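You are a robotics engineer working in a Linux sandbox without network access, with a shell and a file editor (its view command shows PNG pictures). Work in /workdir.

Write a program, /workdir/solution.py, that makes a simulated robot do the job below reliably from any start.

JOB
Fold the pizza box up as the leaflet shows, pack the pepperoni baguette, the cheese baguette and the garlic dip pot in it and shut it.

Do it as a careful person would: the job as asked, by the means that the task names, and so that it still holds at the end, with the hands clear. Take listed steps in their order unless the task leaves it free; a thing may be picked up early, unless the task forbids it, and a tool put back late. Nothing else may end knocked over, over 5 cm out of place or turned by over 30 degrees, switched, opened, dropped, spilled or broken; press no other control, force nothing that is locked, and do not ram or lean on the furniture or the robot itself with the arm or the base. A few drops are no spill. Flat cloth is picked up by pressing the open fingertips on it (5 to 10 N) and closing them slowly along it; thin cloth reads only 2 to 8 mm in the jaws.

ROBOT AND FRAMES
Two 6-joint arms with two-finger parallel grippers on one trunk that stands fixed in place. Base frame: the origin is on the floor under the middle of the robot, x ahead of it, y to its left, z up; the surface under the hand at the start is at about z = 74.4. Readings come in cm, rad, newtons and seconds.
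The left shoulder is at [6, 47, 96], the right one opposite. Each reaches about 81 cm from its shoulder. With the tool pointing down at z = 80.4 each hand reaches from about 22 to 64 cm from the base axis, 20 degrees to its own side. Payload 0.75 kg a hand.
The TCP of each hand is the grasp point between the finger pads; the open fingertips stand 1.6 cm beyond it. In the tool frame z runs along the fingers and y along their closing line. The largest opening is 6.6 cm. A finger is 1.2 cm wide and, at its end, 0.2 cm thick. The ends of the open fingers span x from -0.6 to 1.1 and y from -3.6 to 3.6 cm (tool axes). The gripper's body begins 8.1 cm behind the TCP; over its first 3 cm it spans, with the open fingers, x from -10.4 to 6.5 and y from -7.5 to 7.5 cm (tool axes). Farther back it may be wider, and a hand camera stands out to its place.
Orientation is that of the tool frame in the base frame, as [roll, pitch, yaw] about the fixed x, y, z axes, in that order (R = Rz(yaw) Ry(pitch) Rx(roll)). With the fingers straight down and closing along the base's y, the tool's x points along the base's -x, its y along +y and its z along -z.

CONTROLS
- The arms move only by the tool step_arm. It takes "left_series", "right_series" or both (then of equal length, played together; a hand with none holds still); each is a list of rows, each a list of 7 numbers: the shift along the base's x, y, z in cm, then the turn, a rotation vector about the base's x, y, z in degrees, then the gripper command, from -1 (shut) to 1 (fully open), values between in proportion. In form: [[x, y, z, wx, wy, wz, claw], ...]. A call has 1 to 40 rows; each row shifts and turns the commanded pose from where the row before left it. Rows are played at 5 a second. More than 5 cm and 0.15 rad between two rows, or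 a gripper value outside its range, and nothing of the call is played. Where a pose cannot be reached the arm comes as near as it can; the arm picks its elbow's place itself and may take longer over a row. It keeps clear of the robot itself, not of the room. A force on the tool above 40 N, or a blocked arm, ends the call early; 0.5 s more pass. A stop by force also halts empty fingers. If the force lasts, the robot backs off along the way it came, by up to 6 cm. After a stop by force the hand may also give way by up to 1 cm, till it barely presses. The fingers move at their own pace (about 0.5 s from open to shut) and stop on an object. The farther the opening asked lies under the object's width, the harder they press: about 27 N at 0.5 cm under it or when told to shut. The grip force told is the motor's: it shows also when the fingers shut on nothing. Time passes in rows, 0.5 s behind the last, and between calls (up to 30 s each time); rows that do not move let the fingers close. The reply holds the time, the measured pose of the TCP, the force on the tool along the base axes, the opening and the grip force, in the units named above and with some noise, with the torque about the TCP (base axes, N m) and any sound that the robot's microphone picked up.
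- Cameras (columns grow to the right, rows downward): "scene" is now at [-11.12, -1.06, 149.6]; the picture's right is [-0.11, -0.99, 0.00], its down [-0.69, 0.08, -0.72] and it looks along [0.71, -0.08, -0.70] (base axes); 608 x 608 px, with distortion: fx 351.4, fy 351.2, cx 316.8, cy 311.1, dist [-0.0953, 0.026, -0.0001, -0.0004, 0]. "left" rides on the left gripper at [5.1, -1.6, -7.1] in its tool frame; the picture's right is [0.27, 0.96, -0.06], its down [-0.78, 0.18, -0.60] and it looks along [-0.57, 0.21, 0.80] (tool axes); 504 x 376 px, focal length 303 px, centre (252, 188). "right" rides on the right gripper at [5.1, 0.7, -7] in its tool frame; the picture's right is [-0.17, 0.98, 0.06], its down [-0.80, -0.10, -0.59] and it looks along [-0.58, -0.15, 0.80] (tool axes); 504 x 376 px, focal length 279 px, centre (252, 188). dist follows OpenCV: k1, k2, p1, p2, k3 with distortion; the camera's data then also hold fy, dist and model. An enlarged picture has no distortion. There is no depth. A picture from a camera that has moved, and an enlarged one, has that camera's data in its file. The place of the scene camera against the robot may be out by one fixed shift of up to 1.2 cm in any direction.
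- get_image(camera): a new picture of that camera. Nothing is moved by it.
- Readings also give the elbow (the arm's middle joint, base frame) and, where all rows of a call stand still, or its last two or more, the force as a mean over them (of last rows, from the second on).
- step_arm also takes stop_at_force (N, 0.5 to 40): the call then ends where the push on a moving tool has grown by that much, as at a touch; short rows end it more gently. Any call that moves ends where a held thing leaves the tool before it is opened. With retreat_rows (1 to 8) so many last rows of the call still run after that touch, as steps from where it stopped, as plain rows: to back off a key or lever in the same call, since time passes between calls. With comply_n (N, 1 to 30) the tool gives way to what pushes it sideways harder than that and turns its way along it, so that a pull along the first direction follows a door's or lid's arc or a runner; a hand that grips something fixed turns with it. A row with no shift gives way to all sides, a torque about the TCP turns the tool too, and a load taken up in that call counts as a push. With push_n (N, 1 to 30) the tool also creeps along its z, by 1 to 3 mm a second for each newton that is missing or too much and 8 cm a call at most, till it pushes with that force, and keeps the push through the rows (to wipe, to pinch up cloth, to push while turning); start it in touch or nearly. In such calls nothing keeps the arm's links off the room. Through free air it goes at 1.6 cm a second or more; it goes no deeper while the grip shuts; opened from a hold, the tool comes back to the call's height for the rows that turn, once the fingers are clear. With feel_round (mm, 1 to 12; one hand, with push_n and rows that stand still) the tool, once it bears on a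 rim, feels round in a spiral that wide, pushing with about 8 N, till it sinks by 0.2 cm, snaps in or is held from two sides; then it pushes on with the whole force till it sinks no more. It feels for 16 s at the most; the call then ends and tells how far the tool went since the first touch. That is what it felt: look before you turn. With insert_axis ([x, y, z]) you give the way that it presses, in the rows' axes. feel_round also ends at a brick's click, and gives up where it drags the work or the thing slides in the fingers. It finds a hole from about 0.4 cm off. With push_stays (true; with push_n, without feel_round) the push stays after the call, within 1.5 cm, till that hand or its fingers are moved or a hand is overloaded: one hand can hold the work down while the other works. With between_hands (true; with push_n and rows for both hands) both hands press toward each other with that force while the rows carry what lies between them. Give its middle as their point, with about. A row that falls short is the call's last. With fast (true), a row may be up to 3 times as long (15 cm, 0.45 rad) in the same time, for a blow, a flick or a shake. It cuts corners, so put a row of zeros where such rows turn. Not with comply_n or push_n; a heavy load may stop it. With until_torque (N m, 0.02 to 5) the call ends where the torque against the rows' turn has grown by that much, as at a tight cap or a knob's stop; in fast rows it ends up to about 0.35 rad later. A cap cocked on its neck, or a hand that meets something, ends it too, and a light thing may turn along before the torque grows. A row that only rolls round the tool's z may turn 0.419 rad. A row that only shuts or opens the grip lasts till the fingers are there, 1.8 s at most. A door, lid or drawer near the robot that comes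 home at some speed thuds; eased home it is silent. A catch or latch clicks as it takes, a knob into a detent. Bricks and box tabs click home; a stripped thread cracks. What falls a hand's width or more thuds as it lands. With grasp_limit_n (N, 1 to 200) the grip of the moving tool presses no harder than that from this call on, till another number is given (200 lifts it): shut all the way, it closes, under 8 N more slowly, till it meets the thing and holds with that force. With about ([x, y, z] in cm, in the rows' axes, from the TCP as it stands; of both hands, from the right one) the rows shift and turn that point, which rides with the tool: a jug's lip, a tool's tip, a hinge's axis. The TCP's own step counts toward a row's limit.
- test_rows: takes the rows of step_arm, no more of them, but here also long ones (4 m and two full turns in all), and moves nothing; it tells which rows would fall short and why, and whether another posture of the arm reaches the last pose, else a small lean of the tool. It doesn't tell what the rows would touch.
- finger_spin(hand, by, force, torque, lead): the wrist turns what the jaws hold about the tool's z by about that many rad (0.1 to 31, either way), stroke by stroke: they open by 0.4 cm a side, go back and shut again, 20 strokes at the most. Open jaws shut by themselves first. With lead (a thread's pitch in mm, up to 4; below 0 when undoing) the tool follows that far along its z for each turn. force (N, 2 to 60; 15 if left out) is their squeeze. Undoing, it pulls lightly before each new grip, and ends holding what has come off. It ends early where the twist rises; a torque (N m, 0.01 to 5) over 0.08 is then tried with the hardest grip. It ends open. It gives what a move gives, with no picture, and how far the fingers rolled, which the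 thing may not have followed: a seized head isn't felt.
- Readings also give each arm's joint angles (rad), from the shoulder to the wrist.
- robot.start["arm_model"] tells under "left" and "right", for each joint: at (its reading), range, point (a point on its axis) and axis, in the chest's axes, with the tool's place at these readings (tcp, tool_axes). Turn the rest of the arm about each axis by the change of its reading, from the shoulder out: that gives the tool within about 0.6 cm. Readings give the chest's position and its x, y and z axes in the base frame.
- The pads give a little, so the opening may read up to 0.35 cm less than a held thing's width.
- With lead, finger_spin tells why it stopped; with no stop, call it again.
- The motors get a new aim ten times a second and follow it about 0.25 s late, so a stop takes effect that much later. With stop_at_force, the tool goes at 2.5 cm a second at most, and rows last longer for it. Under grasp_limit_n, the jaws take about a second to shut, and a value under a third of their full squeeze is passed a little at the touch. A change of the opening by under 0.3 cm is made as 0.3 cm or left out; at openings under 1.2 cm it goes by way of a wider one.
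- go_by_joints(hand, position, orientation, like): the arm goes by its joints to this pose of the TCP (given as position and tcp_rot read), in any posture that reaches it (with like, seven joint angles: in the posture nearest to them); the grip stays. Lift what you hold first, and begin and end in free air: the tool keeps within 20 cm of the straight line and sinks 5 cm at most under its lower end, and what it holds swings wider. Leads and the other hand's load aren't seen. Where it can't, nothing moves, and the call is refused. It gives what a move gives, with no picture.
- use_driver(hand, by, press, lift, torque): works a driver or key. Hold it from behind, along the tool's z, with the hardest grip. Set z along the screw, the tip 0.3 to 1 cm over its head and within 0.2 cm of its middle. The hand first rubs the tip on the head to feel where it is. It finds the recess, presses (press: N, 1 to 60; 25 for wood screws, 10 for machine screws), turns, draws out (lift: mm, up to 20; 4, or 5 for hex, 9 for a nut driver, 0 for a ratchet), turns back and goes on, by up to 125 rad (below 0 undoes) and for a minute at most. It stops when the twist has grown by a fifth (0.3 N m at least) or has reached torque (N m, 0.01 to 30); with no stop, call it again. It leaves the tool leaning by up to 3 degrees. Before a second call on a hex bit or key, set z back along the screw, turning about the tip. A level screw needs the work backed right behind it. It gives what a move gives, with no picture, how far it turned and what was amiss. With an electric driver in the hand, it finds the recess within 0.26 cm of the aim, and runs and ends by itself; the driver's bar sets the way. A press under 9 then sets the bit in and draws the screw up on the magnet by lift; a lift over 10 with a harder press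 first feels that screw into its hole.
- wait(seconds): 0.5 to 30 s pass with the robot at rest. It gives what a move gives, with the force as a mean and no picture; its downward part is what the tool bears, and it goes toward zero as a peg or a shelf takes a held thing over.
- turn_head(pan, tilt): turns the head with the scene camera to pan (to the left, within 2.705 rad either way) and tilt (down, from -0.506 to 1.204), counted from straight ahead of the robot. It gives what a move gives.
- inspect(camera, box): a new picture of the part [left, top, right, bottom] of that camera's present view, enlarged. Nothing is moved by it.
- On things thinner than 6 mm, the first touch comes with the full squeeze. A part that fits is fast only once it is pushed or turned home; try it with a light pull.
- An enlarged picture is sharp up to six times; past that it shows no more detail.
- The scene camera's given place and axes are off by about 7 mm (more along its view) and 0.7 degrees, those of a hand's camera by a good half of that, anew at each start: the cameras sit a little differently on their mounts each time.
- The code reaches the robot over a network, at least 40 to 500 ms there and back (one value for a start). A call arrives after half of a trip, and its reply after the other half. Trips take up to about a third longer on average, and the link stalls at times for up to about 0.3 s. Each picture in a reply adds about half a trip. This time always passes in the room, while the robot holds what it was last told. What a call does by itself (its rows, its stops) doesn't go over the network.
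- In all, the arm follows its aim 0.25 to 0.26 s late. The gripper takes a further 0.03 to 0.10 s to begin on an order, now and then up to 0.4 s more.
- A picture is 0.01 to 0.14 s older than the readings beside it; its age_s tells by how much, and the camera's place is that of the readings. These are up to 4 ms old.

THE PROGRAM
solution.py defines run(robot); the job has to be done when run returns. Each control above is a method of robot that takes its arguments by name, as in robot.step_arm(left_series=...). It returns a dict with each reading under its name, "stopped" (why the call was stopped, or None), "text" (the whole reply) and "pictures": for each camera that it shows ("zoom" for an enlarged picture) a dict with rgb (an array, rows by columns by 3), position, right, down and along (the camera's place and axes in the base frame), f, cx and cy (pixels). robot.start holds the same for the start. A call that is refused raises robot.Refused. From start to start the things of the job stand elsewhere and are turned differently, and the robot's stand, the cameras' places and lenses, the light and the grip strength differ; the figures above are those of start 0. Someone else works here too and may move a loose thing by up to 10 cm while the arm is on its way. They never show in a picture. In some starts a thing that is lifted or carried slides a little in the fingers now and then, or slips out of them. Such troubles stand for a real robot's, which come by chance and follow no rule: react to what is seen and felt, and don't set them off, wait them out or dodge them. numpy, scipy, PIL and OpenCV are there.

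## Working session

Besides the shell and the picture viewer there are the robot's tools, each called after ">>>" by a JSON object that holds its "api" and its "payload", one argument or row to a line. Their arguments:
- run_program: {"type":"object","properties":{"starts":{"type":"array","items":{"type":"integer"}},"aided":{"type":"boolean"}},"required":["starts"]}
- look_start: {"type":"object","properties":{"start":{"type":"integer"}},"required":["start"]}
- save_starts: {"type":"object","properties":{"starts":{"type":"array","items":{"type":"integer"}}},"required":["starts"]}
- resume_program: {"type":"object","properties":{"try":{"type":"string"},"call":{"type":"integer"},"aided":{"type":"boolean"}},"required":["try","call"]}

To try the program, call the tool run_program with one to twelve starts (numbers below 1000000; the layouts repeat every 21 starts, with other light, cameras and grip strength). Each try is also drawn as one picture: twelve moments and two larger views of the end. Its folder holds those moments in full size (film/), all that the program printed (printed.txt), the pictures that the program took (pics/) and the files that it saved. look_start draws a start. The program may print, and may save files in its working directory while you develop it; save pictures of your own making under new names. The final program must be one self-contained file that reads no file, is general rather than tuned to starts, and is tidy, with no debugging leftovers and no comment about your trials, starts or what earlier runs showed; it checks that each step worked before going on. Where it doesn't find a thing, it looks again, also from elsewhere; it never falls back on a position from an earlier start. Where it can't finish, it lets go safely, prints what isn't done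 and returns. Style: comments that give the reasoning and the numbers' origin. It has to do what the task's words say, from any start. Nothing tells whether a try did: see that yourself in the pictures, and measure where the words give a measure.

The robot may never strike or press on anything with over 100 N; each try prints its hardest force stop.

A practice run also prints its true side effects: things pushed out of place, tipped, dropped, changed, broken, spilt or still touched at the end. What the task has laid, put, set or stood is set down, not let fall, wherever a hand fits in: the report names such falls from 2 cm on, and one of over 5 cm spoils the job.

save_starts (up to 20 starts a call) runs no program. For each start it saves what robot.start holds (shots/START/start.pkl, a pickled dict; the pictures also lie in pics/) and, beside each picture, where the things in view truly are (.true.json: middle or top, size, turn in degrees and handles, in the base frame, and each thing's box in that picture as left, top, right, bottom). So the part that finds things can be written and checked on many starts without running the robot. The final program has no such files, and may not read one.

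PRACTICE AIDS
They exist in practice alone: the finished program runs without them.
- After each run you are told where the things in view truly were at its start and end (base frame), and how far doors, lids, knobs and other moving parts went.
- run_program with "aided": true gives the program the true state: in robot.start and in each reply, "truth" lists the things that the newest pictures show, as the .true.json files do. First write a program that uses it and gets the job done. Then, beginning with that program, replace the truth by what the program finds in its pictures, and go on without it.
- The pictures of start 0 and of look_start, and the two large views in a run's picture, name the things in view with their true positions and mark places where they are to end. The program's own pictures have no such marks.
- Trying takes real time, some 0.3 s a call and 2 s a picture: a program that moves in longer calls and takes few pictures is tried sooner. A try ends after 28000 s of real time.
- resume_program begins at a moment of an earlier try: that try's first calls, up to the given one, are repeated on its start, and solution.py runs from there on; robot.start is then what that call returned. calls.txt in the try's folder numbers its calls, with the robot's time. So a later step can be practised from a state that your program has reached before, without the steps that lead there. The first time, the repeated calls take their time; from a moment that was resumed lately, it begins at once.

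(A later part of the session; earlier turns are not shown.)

>>> {"api": "run_program", "payload": {
  "starts": [1,2,9,14],
  "aided": true
}}

```text
start 1: the program ran to its end; ended at 1419 s after 586 calls; force stops 5, the hardest at 43 N; side effects: none; picture: runs/055_start1/film.png
truly, at the start (base frame, cm): pizza box middle [38.3, -14.1, 73.2], turned 24.0 degrees; pepperoni baguette middle [51.7, -44.0, 74.3], turned -9.0 degrees; pizza box inside top [38.2, -14.0, 73.4], turned 24.0 degrees; cheese baguette middle [50.6, -52.5, 74.3], turned -166.0 degrees; garlic dip pot middle [34.8, 40.7, 74.3], turned -45.0 degrees; pizza box back wall middle [32.9, -2.2, 73.2], turned to -0.0 degrees (shut 90.0, open 0.0); pizza box left back ear middle [21.5, -7.5, 73.2], turned to 0.0 degrees (shut 90.0, open 0.0); pizza box lid middle [27.7, 9.2, 73.2], turned to 0.0 degrees (shut 90.0, open 0.0); pizza box right back ear middle [44.3, 2.9, 73.2], turned to 0.0 degrees (shut 90.0, open 0.0); pizza box left side middle [26.8, -19.4, 73.2], turned to 0.0 degrees (shut 90.0, open 0.0); pizza box right lid wing middle [38.1, 14.3, 73.2], turned to 0.0 degrees (shut 90.0, open 0.0); pizza box right side middle [49.7, -8.9, 73.2], turned to 0.0 degrees (shut 90.0, open 0.0); pizza box lid flap middle [22.6, 20.2, 73.2], turned to 0.0 degrees (shut 90.0, open 0.0); pizza box left front ear middle [32.3, -31.4, 73.2], turned to -0.0 degrees (shut 90.0, open 0.0); pizza box wall top middle [44.8, -28.5, 73.2], turned to 0.0 degrees (shut 90.0, open 0.0); pizza box front wall middle [43.7, -26.0, 73.2], turned to -0.0 degrees (shut 90.0, open 0.0)
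truly, at the end (base frame, cm): pizza box middle [39.2, -26.6, 73.3], turned 5.0 degrees; pepperoni baguette middle [51.7, -44.0, 74.3], turned -9.0 degrees; pizza box inside top [39.2, -26.4, 73.5], turned 5.0 degrees; cheese baguette middle [50.6, -52.5, 74.3], turned -166.0 degrees; garlic dip pot middle [34.8, 40.7, 74.3], turned -45.0 degrees; pizza box left front ear middle [32.8, -37.5, 75.7], turned to 89.6 degrees (shut 90.0, open 0.0); pizza box wall top middle [40.1, -37.0, 78.1], turned to 81.9 degrees (shut 90.0, open 0.0); pizza box front wall middle [40.1, -37.3, 75.6], turned to 89.5 degrees (shut 90.0, open 0.0); pizza box inner wall middle [40.0, -36.6, 75.8], turned to 97.1 degrees (shut 90.0, open 0.0); baking tray middle [51.8, -46.9, 73.6], turned 2.0 degrees; pizza box right front ear middle [47.3, -36.3, 75.7], turned to 89.6 degrees (shut 90.0, open 0.0); pizza box left side middle [29.1, -27.5, 75.7], turned to 88.8 degrees (shut 90.0, open 0.0); paper napkins middle [67.0, 62.4, 79.6], turned -72.0 degrees; lid middle [69.8, 45.6, 84.9], turned -78.0 degrees
truly, parts that move: pizza box back wall turns from 90 (shut) to 0 (open) degrees: -0 at the start, -3.9 to 14 on the way, -2.8 at the end; pizza box left back ear turns from 90 (shut) to 0 (open) degrees: 0 at the start, -4.8 to 172 on the way, 91.3 at the end; pizza box lid turns from 90 (shut) to 0 (open) degrees: 0 at the start, -1.9 to 36.7 on the way, 4.8 at the end; pizza box right back ear turns from 90 (shut) to 0 (open) degrees: 0 at the start, -5.1 to 172 on the way, 89.7 at the end; pizza box left side turns from 90 (shut) to 0 (open) degrees: 0 at the start, 0 to 136.8 on the way, 88.8 at the end; pizza box right lid wing turns from 90 (shut) to 0 (open) degrees: 0 at the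 start, 0 to 129.9 on the way, 56.7 at the end; pizza box right side turns from 90 (shut) to 0 (open) degrees: 0 at the start, -8.7 to 137 on the way, 88.8 at the end; pizza box lid flap turns from 90 (shut) to 0 (open) degrees: 0 at the start, -0.7 to 0.3 on the way, 0.3 at the end

start 2: the program ran to its end; ended at 1093 s after 416 calls; force stops 5, the hardest at 40 N; side effects: none; picture: runs/055_start2/film.png
truly, at the start (base frame, cm): pizza box middle [42.3, -15.3, 74.6], turned 3.0 degrees; pepperoni baguette middle [29.9, -47.8, 75.7], turned 60.0 degrees; pizza box inside top [42.3, -15.2, 74.8], turned 3.0 degrees; cheese baguette middle [33.3, -55.1, 75.7], turned 27.0 degrees; garlic dip pot middle [49.1, 30.0, 75.7], turned 46.0 degrees; baking tray middle [31.5, -50.9, 74.9], turned -135.0 degrees; pizza box inner wall middle [43.2, -33.8, 74.6], turned to 0.0 degrees (shut 90.0, open 0.0); pizza box wall top middle [43.1, -31.1, 74.6], turned to -0.0 degrees (shut 90.0, open 0.0); pizza box left front ear middle [30.4, -29.2, 74.6], turned to -0.0 degrees (shut 90.0, open 0.0); pizza box left back ear middle [29.1, -3.0, 74.6], turned to 0.0 degrees (shut 90.0, open 0.0); pizza box front wall middle [42.9, -28.4, 74.6], turned to -0.0 degrees (shut 90.0, open 0.0); pizza box left lid wing middle [29.4, 10.0, 74.6], turned to 0.0 degrees (shut 90.0, open 0.0); pizza box back wall middle [41.6, -2.3, 74.6], turned to -0.0 degrees (shut 90.0, open 0.0); pizza box left side middle [29.7, -16.0, 74.6], turned to 0.0 degrees (shut 90.0, open 0.0); pizza box lid middle [41.0, 10.2, 74.6], turned to -0.0 degrees (shut 90.0, open 0.0); pizza box right front ear middle [55.5, -27.9, 74.6], turned to -0.0 degrees (shut 90.0, open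 0.0)
truly, at the end (base frame, cm): pizza box middle [44.0, -19.0, 74.6], turned 2.0 degrees; pepperoni baguette middle [29.9, -47.8, 75.7], turned 60.0 degrees; pizza box inside top [43.9, -18.8, 74.8], turned 2.0 degrees; cheese baguette middle [33.3, -55.1, 75.7], turned 27.0 degrees; garlic dip pot middle [49.1, 30.0, 75.7], turned 46.0 degrees; baking tray middle [31.5, -50.9, 74.9], turned -135.0 degrees; pizza box inner wall middle [44.6, -37.4, 75.8], turned to 0.5 degrees (shut 90.0, open 0.0); pizza box wall top middle [44.5, -34.8, 75.3], turned to 1.1 degrees (shut 90.0, open 0.0); pizza box left front ear middle [36.8, -29.4, 77.4], turned to 93.0 degrees (shut 90.0, open 0.0); pizza box front wall middle [44.4, -32.0, 75.0], turned to 7.9 degrees (shut 90.0, open 0.0); pizza box right front ear middle [51.9, -29.1, 77.4], turned to 89.2 degrees (shut 90.0, open 0.0)
truly, parts that move: pizza box inner wall turns from 90 (shut) to 0 (open) degrees: 0 at the start, 0 to 1.2 on the way, 0.5 at the end; pizza box wall top turns from 90 (shut) to 0 (open) degrees: -0 at the start, -0 to 1.4 on the way, 1.1 at the end; pizza box left front ear turns from 90 (shut) to 0 (open) degrees: -0 at the start, -8.1 to 172 on the way, 93 at the end; pizza box left back ear turns from 90 (shut) to 0 (open) degrees: 0 at the start, -8.1 to 172 on the way, 75.2 at the end; pizza box front wall turns from 90 (shut) to 0 (open) degrees: -0 at the start, -1.3 to 24.5 on the way, 7.9 at the end; pizza box left lid wing turns from 90 (shut) to 0 (open) degrees: 0 at the start, 0 to 4.6 on the way, 1.3 at the end; pizza box back wall turns from 90 (shut) to 0 (open) degrees: -0 at the start, -0.1 to 18.6 on the way, 2.2 at the end; pizza box left side turns from 90 (shut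) to 0 (open) degrees: 0 at the start, 0 to 138.4 on the way, 82.8 at the end

start 9: the program ran to its end; ended at 1394 s after 544 calls; force stops 4, the hardest at 42 N; side effects: none; picture: runs/055_start9/film.png
truly, at the start (base frame, cm): pizza box middle [42.9, -2.8, 74.4], turned 1.0 degrees; pepperoni baguette middle [55.3, -37.5, 75.6], turned 64.0 degrees; pizza box inside top [42.9, -2.6, 74.5], turned 1.0 degrees; cheese baguette middle [58.1, -49.3, 75.6], turned -127.0 degrees; garlic dip pot middle [58.8, 42.0, 75.4], turned 92.0 degrees; pizza box left back ear middle [30.1, 10.0, 74.4], turned to 0.0 degrees (shut 90.0, open 0.0); pizza box back wall middle [42.7, 10.3, 74.4], turned to -0.0 degrees (shut 90.0, open 0.0); pizza box left side middle [30.4, -3.0, 74.4], turned to 0.0 degrees (shut 90.0, open 0.0); pizza box wall top middle [43.3, -18.6, 74.4], turned to 0.0 degrees (shut 90.0, open 0.0); pizza box left lid wing middle [30.8, 22.9, 74.4], turned to 0.0 degrees (shut 90.0, open 0.0); pizza box inner wall middle [43.3, -21.3, 74.4], turned to 0.0 degrees (shut 90.0, open 0.0); pizza box front wall middle [43.2, -15.8, 74.4], turned to -0.0 degrees (shut 90.0, open 0.0); pizza box left front ear middle [30.7, -16.3, 74.4], turned to -0.0 degrees (shut 90.0, open 0.0); pizza box lid middle [42.4, 22.9, 74.4], turned to 0.0 degrees (shut 90.0, open 0.0); pizza box right back ear middle [55.2, 10.5, 74.4], turned to 0.0 degrees (shut 90.0, open 0.0); pizza box right side middle [55.5, -2.5, 74.4], turned to 0.0 degrees (shut 90.0, open 0.0)
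truly, at the end (base frame, cm): pizza box middle [41.0, -9.0, 74.4], turned -3.0 degrees; pepperoni baguette middle [55.3, -37.5, 75.6], turned 64.0 degrees; pizza box inside top [41.0, -8.9, 74.5], turned -3.0 degrees; cheese baguette middle [58.1, -49.3, 75.6], turned -127.0 degrees; garlic dip pot middle [58.8, 42.0, 75.4], turned 92.0 degrees; baking tray middle [56.1, -43.1, 74.8], turned 36.0 degrees; pizza box lid flap middle [43.1, 28.5, 76.6], turned to 0.1 degrees (shut 90.0, open 0.0)
truly, parts that move: pizza box left back ear turns from 90 (shut) to 0 (open) degrees: 0 at the start, -11.7 to 172 on the way, 73.1 at the end; pizza box back wall turns from 90 (shut) to 0 (open) degrees: -0 at the start, -0.1 to 16 on the way, 4.7 at the end; pizza box left side turns from 90 (shut) to 0 (open) degrees: 0 at the start, -0.1 to 139.9 on the way, 88.8 at the end; pizza box wall top turns from 90 (shut) to 0 (open) degrees: 0 at the start, 0 to 102.8 on the way, 83 at the end; pizza box left lid wing turns from 90 (shut) to 0 (open) degrees: 0 at the start, 0 to 4 on the way, 1.2 at the end; pizza box inner wall turns from 90 (shut) to 0 (open) degrees: 0 at the start, 0 to 108.5 on the way, 96.1 at the end; pizza box front wall turns from 90 (shut) to 0 (open) degrees: -0 at the start, -2.3 to 90.8 on the way, 89.4 at the end; pizza box left front ear turns from 90 (shut) to 0 (open) degrees: -0 at the start, -11.7 to 172 on the way, 89.6 at the end

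start 14: the program ran to its end; ended at 1395 s after 544 calls; force stops 10, the hardest at 52 N; side effects: none; picture: runs/055_start14/film.png
truly, at the start (base frame, cm): pizza box middle [37.2, 8.2, 74.7], turned -162.0 degrees; pepperoni baguette middle [66.4, -46.8, 75.9], turned 28.0 degrees; pizza box inside top [37.3, 8.1, 74.9], turned -162.0 degrees; cheese baguette middle [59.7, -43.6, 75.9], turned -131.0 degrees; garlic dip pot middle [35.5, 35.4, 75.8], turned 77.0 degrees; pizza box right side middle [25.2, 4.4, 74.7], turned to 0.0 degrees (shut 90.0, open 0.0); pizza box front wall middle [33.2, 20.7, 74.7], turned to -0.0 degrees (shut 90.0, open 0.0); pizza box back wall middle [41.2, -4.2, 74.7], turned to -0.0 degrees (shut 90.0, open 0.0); pizza box right lid wing middle [34.1, -20.0, 74.7], turned to 0.0 degrees (shut 90.0, open 0.0); pizza box wall top middle [32.3, 23.3, 74.7], turned to 0.0 degrees (shut 90.0, open 0.0); pizza box left side middle [49.2, 12.1, 74.7], turned to 0.0 degrees (shut 90.0, open 0.0); pizza box right front ear middle [21.2, 17.0, 74.7], turned to -0.0 degrees (shut 90.0, open 0.0); pizza box right back ear middle [29.3, -8.0, 74.7], turned to 0.0 degrees (shut 90.0, open 0.0); pizza box lid middle [45.1, -16.2, 74.7], turned to 0.0 degrees (shut 90.0, open 0.0); pizza box inner wall middle [31.5, 25.8, 74.7], turned to 0.0 degrees (shut 90.0, open 0.0); pizza box left front ear middle [45.1, 24.7, 74.7], turned to -0.0 degrees (shut 90.0, open 0.0)
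truly, at the end (base frame, cm): pizza box middle [31.1, 11.4, 74.7], turned -162.0 degrees; pepperoni baguette middle [66.4, -46.8, 75.9], turned 28.0 degrees; pizza box inside top [31.2, 11.2, 74.9], turned -162.0 degrees; cheese baguette middle [59.7, -43.6, 75.9], turned -131.0 degrees; garlic dip pot middle [35.5, 35.4, 75.8], turned 77.0 degrees; pizza box lid flap middle [42.4, -24.2, 78.9], turned to 0.4 degrees (shut 90.0, open 0.0); pizza box left front ear middle [34.9, 23.4, 77.2], turned to 89.6 degrees (shut 90.0, open 0.0); pizza box wall top middle [28.0, 21.2, 79.6], turned to 85.6 degrees (shut 90.0, open 0.0); pizza box front wall middle [27.9, 21.6, 77.2], turned to 89.4 degrees (shut 90.0, open 0.0); pizza box inner wall middle [28.1, 20.9, 77.2], turned to 93.5 degrees (shut 90.0, open 0.0); baking tray middle [62.9, -45.1, 75.1], turned 65.0 degrees; paper napkins middle [68.2, 60.1, 81.5], turned -70.0 degrees
truly, parts that move: pizza box right side turns from 90 (shut) to 0 (open) degrees: 0 at the start, 0 to 135.8 on the way, 89 at the end; pizza box front wall turns from 90 (shut) to 0 (open) degrees: -0 at the start, -2.5 to 91.1 on the way, 89.4 at the end; pizza box back wall turns from 90 (shut) to 0 (open) degrees: -0 at the start, -4.3 to 17.6 on the way, -0.3 at the end; pizza box right lid wing turns from 90 (shut) to 0 (open) degrees: 0 at the start, 0 to 4.7 on the way, 0.8 at the end; pizza box wall top turns from 90 (shut) to 0 (open) degrees: 0 at the start, 0 to 100.8 on the way, 85.6 at the end; pizza box left side turns from 90 (shut) to 0 (open) degrees: 0 at the start, -8.2 to 140.6 on the way, 89 at the end; pizza box right front ear turns from 90 (shut) to 0 (open) degrees: -0 at the start, -2.7 to 172 on the way, 89.6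 at the end; pizza box right back ear turns from 90 (shut) to 0 (open) degrees: 0 at the start, -2.7 to 172 on the way, 47.3 at the end
```

```bash
cd /workdir; python3 lg.py 055
```

```text
## 055_start1 
  food [(([33, 43]), '4.7 0.43'), (([50, -50]), '5.5 0.03'), (([51, -42]), '5.3 0.11')] !24 REACH-l the arm woul =(38,-12,25) cal l 7 0.88 !48 REACH-r the arm woul = cal r 7 0.75 @56 drag_blank (([41 , -9 , 72.86]), 0) chose drag_blank l [20, 30] 1 strain 1.8 !66 STOP-l-force =(38,-11,19) @72 drag_blank (([41 , -9 , 72.86]), 0) !82 STOP-l-force = @88 drag_blank (([41 , -9 , 72.86]), 0) !98 STOP-l-force = !120 REACH-l the arm woul = cal l 14 0.88 !144 REACH-r the arm woul = cal r 14 0.82 
  @151 c_near_side =(39,-11,16) feR=16(14) chose c_near_side l [25, 0] 1 strain 2.4 = sL=19(22) feR=22(27) @190 f_side -1 =(40,-11,15) sL=80(82) @208 flatten_ear = feR=8(8) @217 c_far_side chose pinch_side l [34] 1 strain 2.5 = sL=82(82) sR=17(21) @235 f_side 1 = sR=83(82) 
  @253 f_ear -1 -1 = sL=82(81) feL=92(91) @273 f_ear 1 -1 = sR=81(79) feR=92(92) @293 f_ear -1 1 =(39,-11,12) sL=82(82) beL=92(92) @313 f_ear 1 1 = sR=78(77) beR=92(91) @333 stand_side_up 1 = sR=83(82) 
  @347 c_front_wall chose pinch_side l [34] 1 strain 1.2 = fw=12(13) @365 c_top_strip = fw=16(18) top=63(58) @386 roll_front_over !406 STOP-r-held !412 STOP-r-force !418 click, click = fw=90(90) top=60(80) in=0(99) 
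  @423 slide =(40,-17,13) @433 c_lid chose c_lid l [40, 0] 1 strain 0.7 = lid=6(10) @450 f_wing 1 !463 STOP-l-arm !467 STOP-l-arm !470 STOP-l-force = lid=1(5) wR=62(50) @477 c_lid chose c_lid l [40, 0] 1 strain 0.7 =(41,-18,13) lid=5(12) wR=62(50) @494 f_wing 1 =(40,-22,9) lid=2(7) wR=59(50) @519 c_lid = lid=5(12) wR=59(50) @537 f_wing 1 =(39,-25,6) lid=3(7) wR=62(50) @562 f_wing 1 = lid=2(5) wR=62(57) # Stopped: the far wing stays at 62 degrees Not done: folding the lid's wings and flap, packing, shutting the box. END 586 t=1419 sL=89 sR=89 feL=90 feR=90 beL=91 beR=90 fw=90 top=82 in=97 bw=-3 lid=5 wL=4 wR=57 flap=0
## 055_start14 
  food [(([58, -74]), '3.2 0.04'), (([35, 35]), '4.6 0.43'), (([65, -47]), '5.6 0.24'), (([58, -44]), '6.0 0.02')] =(36,8,18) cal l 7 0.99 = cal r 7 0.98 @56 drag_blank (([41 , 9 , 75.1]), 3) !66 STOP-l-force = @71 drag_blank (([41 , 9 , 75.1]), 3) !81 STOP-l-force =(37,8,15) @86 drag_blank (([41 , 9 , 75.1]), 3) !96 STOP-l-force = 
  @100 c_near_side = feR=16(15) !132 REACH-l joint 4 at i = sL=22(21) feR=28(27) @138 f_side -1 chose f_side l [20] -1 strain 3.6 !145 REACH-l the arm woul # RETRY left hand does not get to its place. = sL=21(21) @149 f_side -1 chose f_side l [20] -1 strain 3.6 !156 REACH-l the arm woul # RETRY left hand does not get to its place. = sL=22(21) @160 f_side -1 chose f_side l [20] -1 strain 3.6 !167 REACH-l the arm woul # RETRY left hand does not get to its place. = sL=24(21) @171 f_side -1 chose f_side l [20] -1 strain 3.6 =(38,7,14) sL=82(81) @189 flatten_ear = feR=10(8) @198 c_far_side = sL=82(81) sR=19(22) @215 f_side 1 = sR=84(84) feR=10(-3) 
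  @233 f_ear -1 -1 chose f_ear l [40, 30, 0] 1 strain 2.5 = sL=82(81) feL=96(94) feR=10(-3) @253 f_ear 1 -1 = sR=81(79) feR=88(90) @273 f_ear -1 1 = sL=82(80) beL=92(92) @293 f_ear 1 1 = sR=77(75) beR=108(94) @313 stand_side_up 1 = sR=85(84) beR=108(94) 
  @327 c_front_wall = beL=92(47) beR=108(94) fw=9(10) @345 c_top_strip = beL=92(47) beR=108(94) fw=19(16) top=56(59) @366 roll_front_over !382 STOP-l-force !385 STOP-l-force !387 STOP-l-force !392 STOP-l-force !397 STOP-l-force !397 click, click = beL=92(47) beR=108(94) fw=89(90) top=81(81) in=20(98) 
  @403 c_lid !413 REACH-l joint 5 at i =(37,8,15) beL=92(47) beR=108(94) lid=3(9) @419 f_wing 1 chose f_wing r [40] 1 strain 1.2 chose f_wing l [45, 20] -1 strain 5.7 !428 REACH-l joint 2 at i # RETRY left hand does not get to its place. = beL=92(47) beR=108(94) lid=2(14) wR=0(1) @432 c_lid !442 STOP-l-force !442 REACH-l joint 5 at i = beL=92(47) beR=108(93) lid=5(11) @449 f_wing 1 chose f_wing r [40] 1 strain 0.9 chose f_wing l [45, 20] -1 strain 3.1 !457 REACH-l joint 2 at i !458 REACH-l joint 2 at i !459 REACH-l joint 2 at i !461 STOP-r-force =(30,9,19) beL=92(47) beR=108(93) lid=0(6) wR=82(1) @474 c_lid = beL=92(47) beR=108(93) bw=8(0) lid=3(12) wR=81(1) @491 c_lid =(30,10,17) beL=92(47) beR=108(93) bw=8(-0) lid=3(12) wR=80(1) @508 c_lid = beL=92(47) beR=108(93) lid=3(11) wR=80(1) @527 c_lid =(30,12,17) beL=92(47) beR=108(93) lid=3(11) wR=79(1) # Stopped: the lid stays at 3 degrees Not done: folding the lid's wings and flap, packing, shutting the box. END 544 t=1395 sL=89 sR=89 feL=90 feR=90 beL=47 beR=93 fw=89 top=86 in=94 bw=-0 lid=11 wL=1 wR=1 flap=0
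## 055_start2 
  food [(([49, 31]), '4.6 0.33'), (([33, -54]), '5.4 0.02'), (([29, -47]), '5.1 0.02')] =(42,-14,3) cal l 7 0.97 = cal r 7 1.00 @56 drag_blank (([43 , -13 , 75.62]), -6) !66 STOP-l-force =(43,-13,-4) @71 drag_blank (([42 , -15 , 75.62]), -9) =(42,-15,-8) @86 drag_blank (([42 , -15 , 75.62]), -9) = = cal l 14 0.98 = cal r 14 0.99 
  @148 c_near_side = feR=10(14) =(42,-14,-10) sL=25(25) feR=26(27) @188 f_side -1 chose f_side r [20] -1 strain 1.4 = sL=82(82) @206 flatten_ear = feR=8(8) @215 c_far_side = sL=82(82) sR=15(20) @233 f_side 1 = sR=87(85) feR=8(-3) 
  @251 f_ear -1 -1 = sL=82(83) feL=96(94) feR=8(-3) @271 f_ear 1 -1 = sR=81(76) feR=92(90) @291 f_ear -1 1 = sL=82(83) beL=92(90) @311 f_ear 1 1 chose f_ear l [45, 20, 10] -1 strain 5.3 !327 REACH-l joint 2 at i !328 STOP-r-force !330 STOP-l-held =(44,-17,4) POSERR [0.01 0.38] sR=85(90) beR=68(163) @332 f_ear 1 1 chose f_ear l [45, 20, 10] -1 strain 4.0 !342 REACH-l joint 2 at i = sR=85(82) beR=100(100) 
  @346 c_front_wall =(44,-18,3) beL=92(84) fw=5(9) @363 c_front_wall !373 REACH-l joint 2 at i !374 STOP-l-force = beL=92(83) fw=6(8) @380 c_front_wall !390 STOP-l-force !390 REACH-l joint 2 at i = beL=92(75) fw=3(5) @397 c_front_wall !409 REACH-l joint 2 at i !410 STOP-l-force = beL=92(75) fw=3(8) # Stopped: the front wall stays at 3 degrees Not done: rolling the front wall over, folding the lid's wings and flap, packing, shutting the box. END 416 t=1092 sL=83 sR=82 feL=93 feR=89 beL=75 beR=99 fw=8 top=1 in=0 bw=2 lid=-2 wL=1 wR=1 flap=0
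## 055_start9 
  food [(([60, 41]), '4.8 0.26'), (([58, -50]), '6.0 0.01'), (([56, -38]), '5.7 0.03')] =(44,-4,0) cal l 7 0.98 = cal r 7 1.00 @55 drag_blank (([46 , -7 , 73.71]), 6) =(46,-7,6) = cal l 14 0.98 = cal r 14 0.99 
  @119 c_near_side chose raise_ear r [] -1 strain 10.7 # RETRY ear slid off the finger. !136 REACH-r the arm is s =(44,-8,4) sL=2(0) feR=0(0) @137 c_near_side chose raise_ear r [] -1 strain 8.5 !149 REACH-r joint 2 at i !150 REACH-r joint 2 at i !153 REACH-r joint 2 at i = feR=4(3) # RETRY right hand does not get to its place. = sL=2(-0) feR=4(3) @169 c_near_side chose raise_ear r [] -1 strain 8.4 = feR=12(12) = sL=24(23) feR=26(27) @208 f_side -1 = sL=84(84) @226 flatten_ear = feR=6(8) @235 c_far_side =(44,-7,3) sL=84(84) sR=17(20) @253 f_side 1 !265 STOP-l-force =(43,-8,-0) sR=67(63) @272 f_side 1 = sR=85(84) feR=6(-3) 
  @290 f_ear -1 -1 = sL=82(84) feL=92(90) feR=6(-3) @310 f_ear 1 -1 = sR=81(78) feR=92(92) @330 f_ear -1 1 = sL=82(81) beL=92(90) @350 f_ear 1 1 = sR=77(76) beR=100(100) @370 stand_side_up 1 = sR=85(84) 
  @384 c_front_wall =(44,-9,-2) beL=92(83) fw=7(9) @402 c_front_wall !415 STOP-l-force = beL=92(73) fw=8(10) @421 c_top_strip = beL=92(73) fw=16(18) top=63(60) @442 roll_front_over !461 STOP-r-held !464 STOP-r-held !469 STOP-r-force !474 STOP-r-force !474 click, click = beL=92(73) fw=90(90) top=81(81) in=20(98) 
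  @480 c_lid =(42,-10,-4) beL=92(73) lid=4(8) @497 f_wing 1 chose f_wing r [45, 30] -1 strain 6.8 !505 REACH-r joint 2 at i # RETRY right hand does not get to its place. = beL=92(73) lid=3(6) wR=0(1) @509 f_wing 1 chose f_wing r [45, 30] -1 strain 5.9 !516 REACH-r joint 2 at i # RETRY right hand does not get to its place. = beL=92(73) lid=3(13) wR=-0(1) @520 f_wing 1 chose f_wing r [45, 30] -1 strain 5.7 !528 REACH-r joint 2 at i # RETRY right hand does not get to its place. = beL=92(73) lid=4(12) wR=0(1) @532 f_wing 1 chose f_wing r [45, 30] -1 strain 5.0 !540 REACH-r joint 2 at i # RETRY right hand does not get to its place. = beL=92(73) lid=4(12) wR=0(1) # Stopped: the far wing stays at 0 degrees Not done: folding the lid's wings and flap, packing, shutting the box. END 544 t=1394 sL=89 sR=89 feL=90 feR=90 beL=73 beR=99 fw=89 top=83 in=96 bw=5 lid=12 wL=1 wR=1 flap=0
```

```bash
cd /workdir && wc -l src/* dev/*
```

```text
   191 src/a_arm.py
   113 src/b_box.py
   303 src/c_vision.py
   280 src/d_rig.py
   121 src/d_setup.py
   359 src/e_fold.py
   172 src/f_pack.py
   184 dev/a_arm_old.py
     7 dev/cal.pkl
    22 dev/cal0.py
    39 dev/cal3.py
    25 dev/e1.py
    25 dev/e10.py
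    26 dev/e11.py
    32 dev/e12.py
    24 dev/e13.py
    23 dev/e14.py
     5 dev/e15.py
    19 dev/e16.py
    19 dev/e17.py
     6 dev/e18.py
    34 dev/e19.py
    17 dev/e2.py
    11 dev/e20.py
    20 dev/e21.py
    18 dev/e22.py
     6 dev/e23.py
     7 dev/e24.py
     5 dev/e25.py
     4 dev/e26.py
     4 dev/e27.py
    17 dev/e28.py
     5 dev/e29.py
    20 dev/e3.py
     9 dev/e30.py
     6 dev/e31.py
     5 dev/e32.py
     4 dev/e33.py
    11 dev/e34.py
     4 dev/e35.py
     5 dev/e36.py
     3 dev/e37.py
    12 dev/e38.py
    15 dev/e4.py
    18 dev/e5.py
    12 dev/e6.py
    19 dev/e7.py
    17 dev/e8.py
    23 dev/e9.py
     6 dev/ed.py
    40 dev/fake.py
    22 dev/kin.py
    56 dev/lib0.py
   123 dev/lib1.py
    86 dev/lib2.py
   224 dev/lib3.py
    86 dev/lib4.py
    19 dev/load.py
    15 dev/top.py
    74 dev/vis0.py
    85 dev/wrap.py
  3162 total
```

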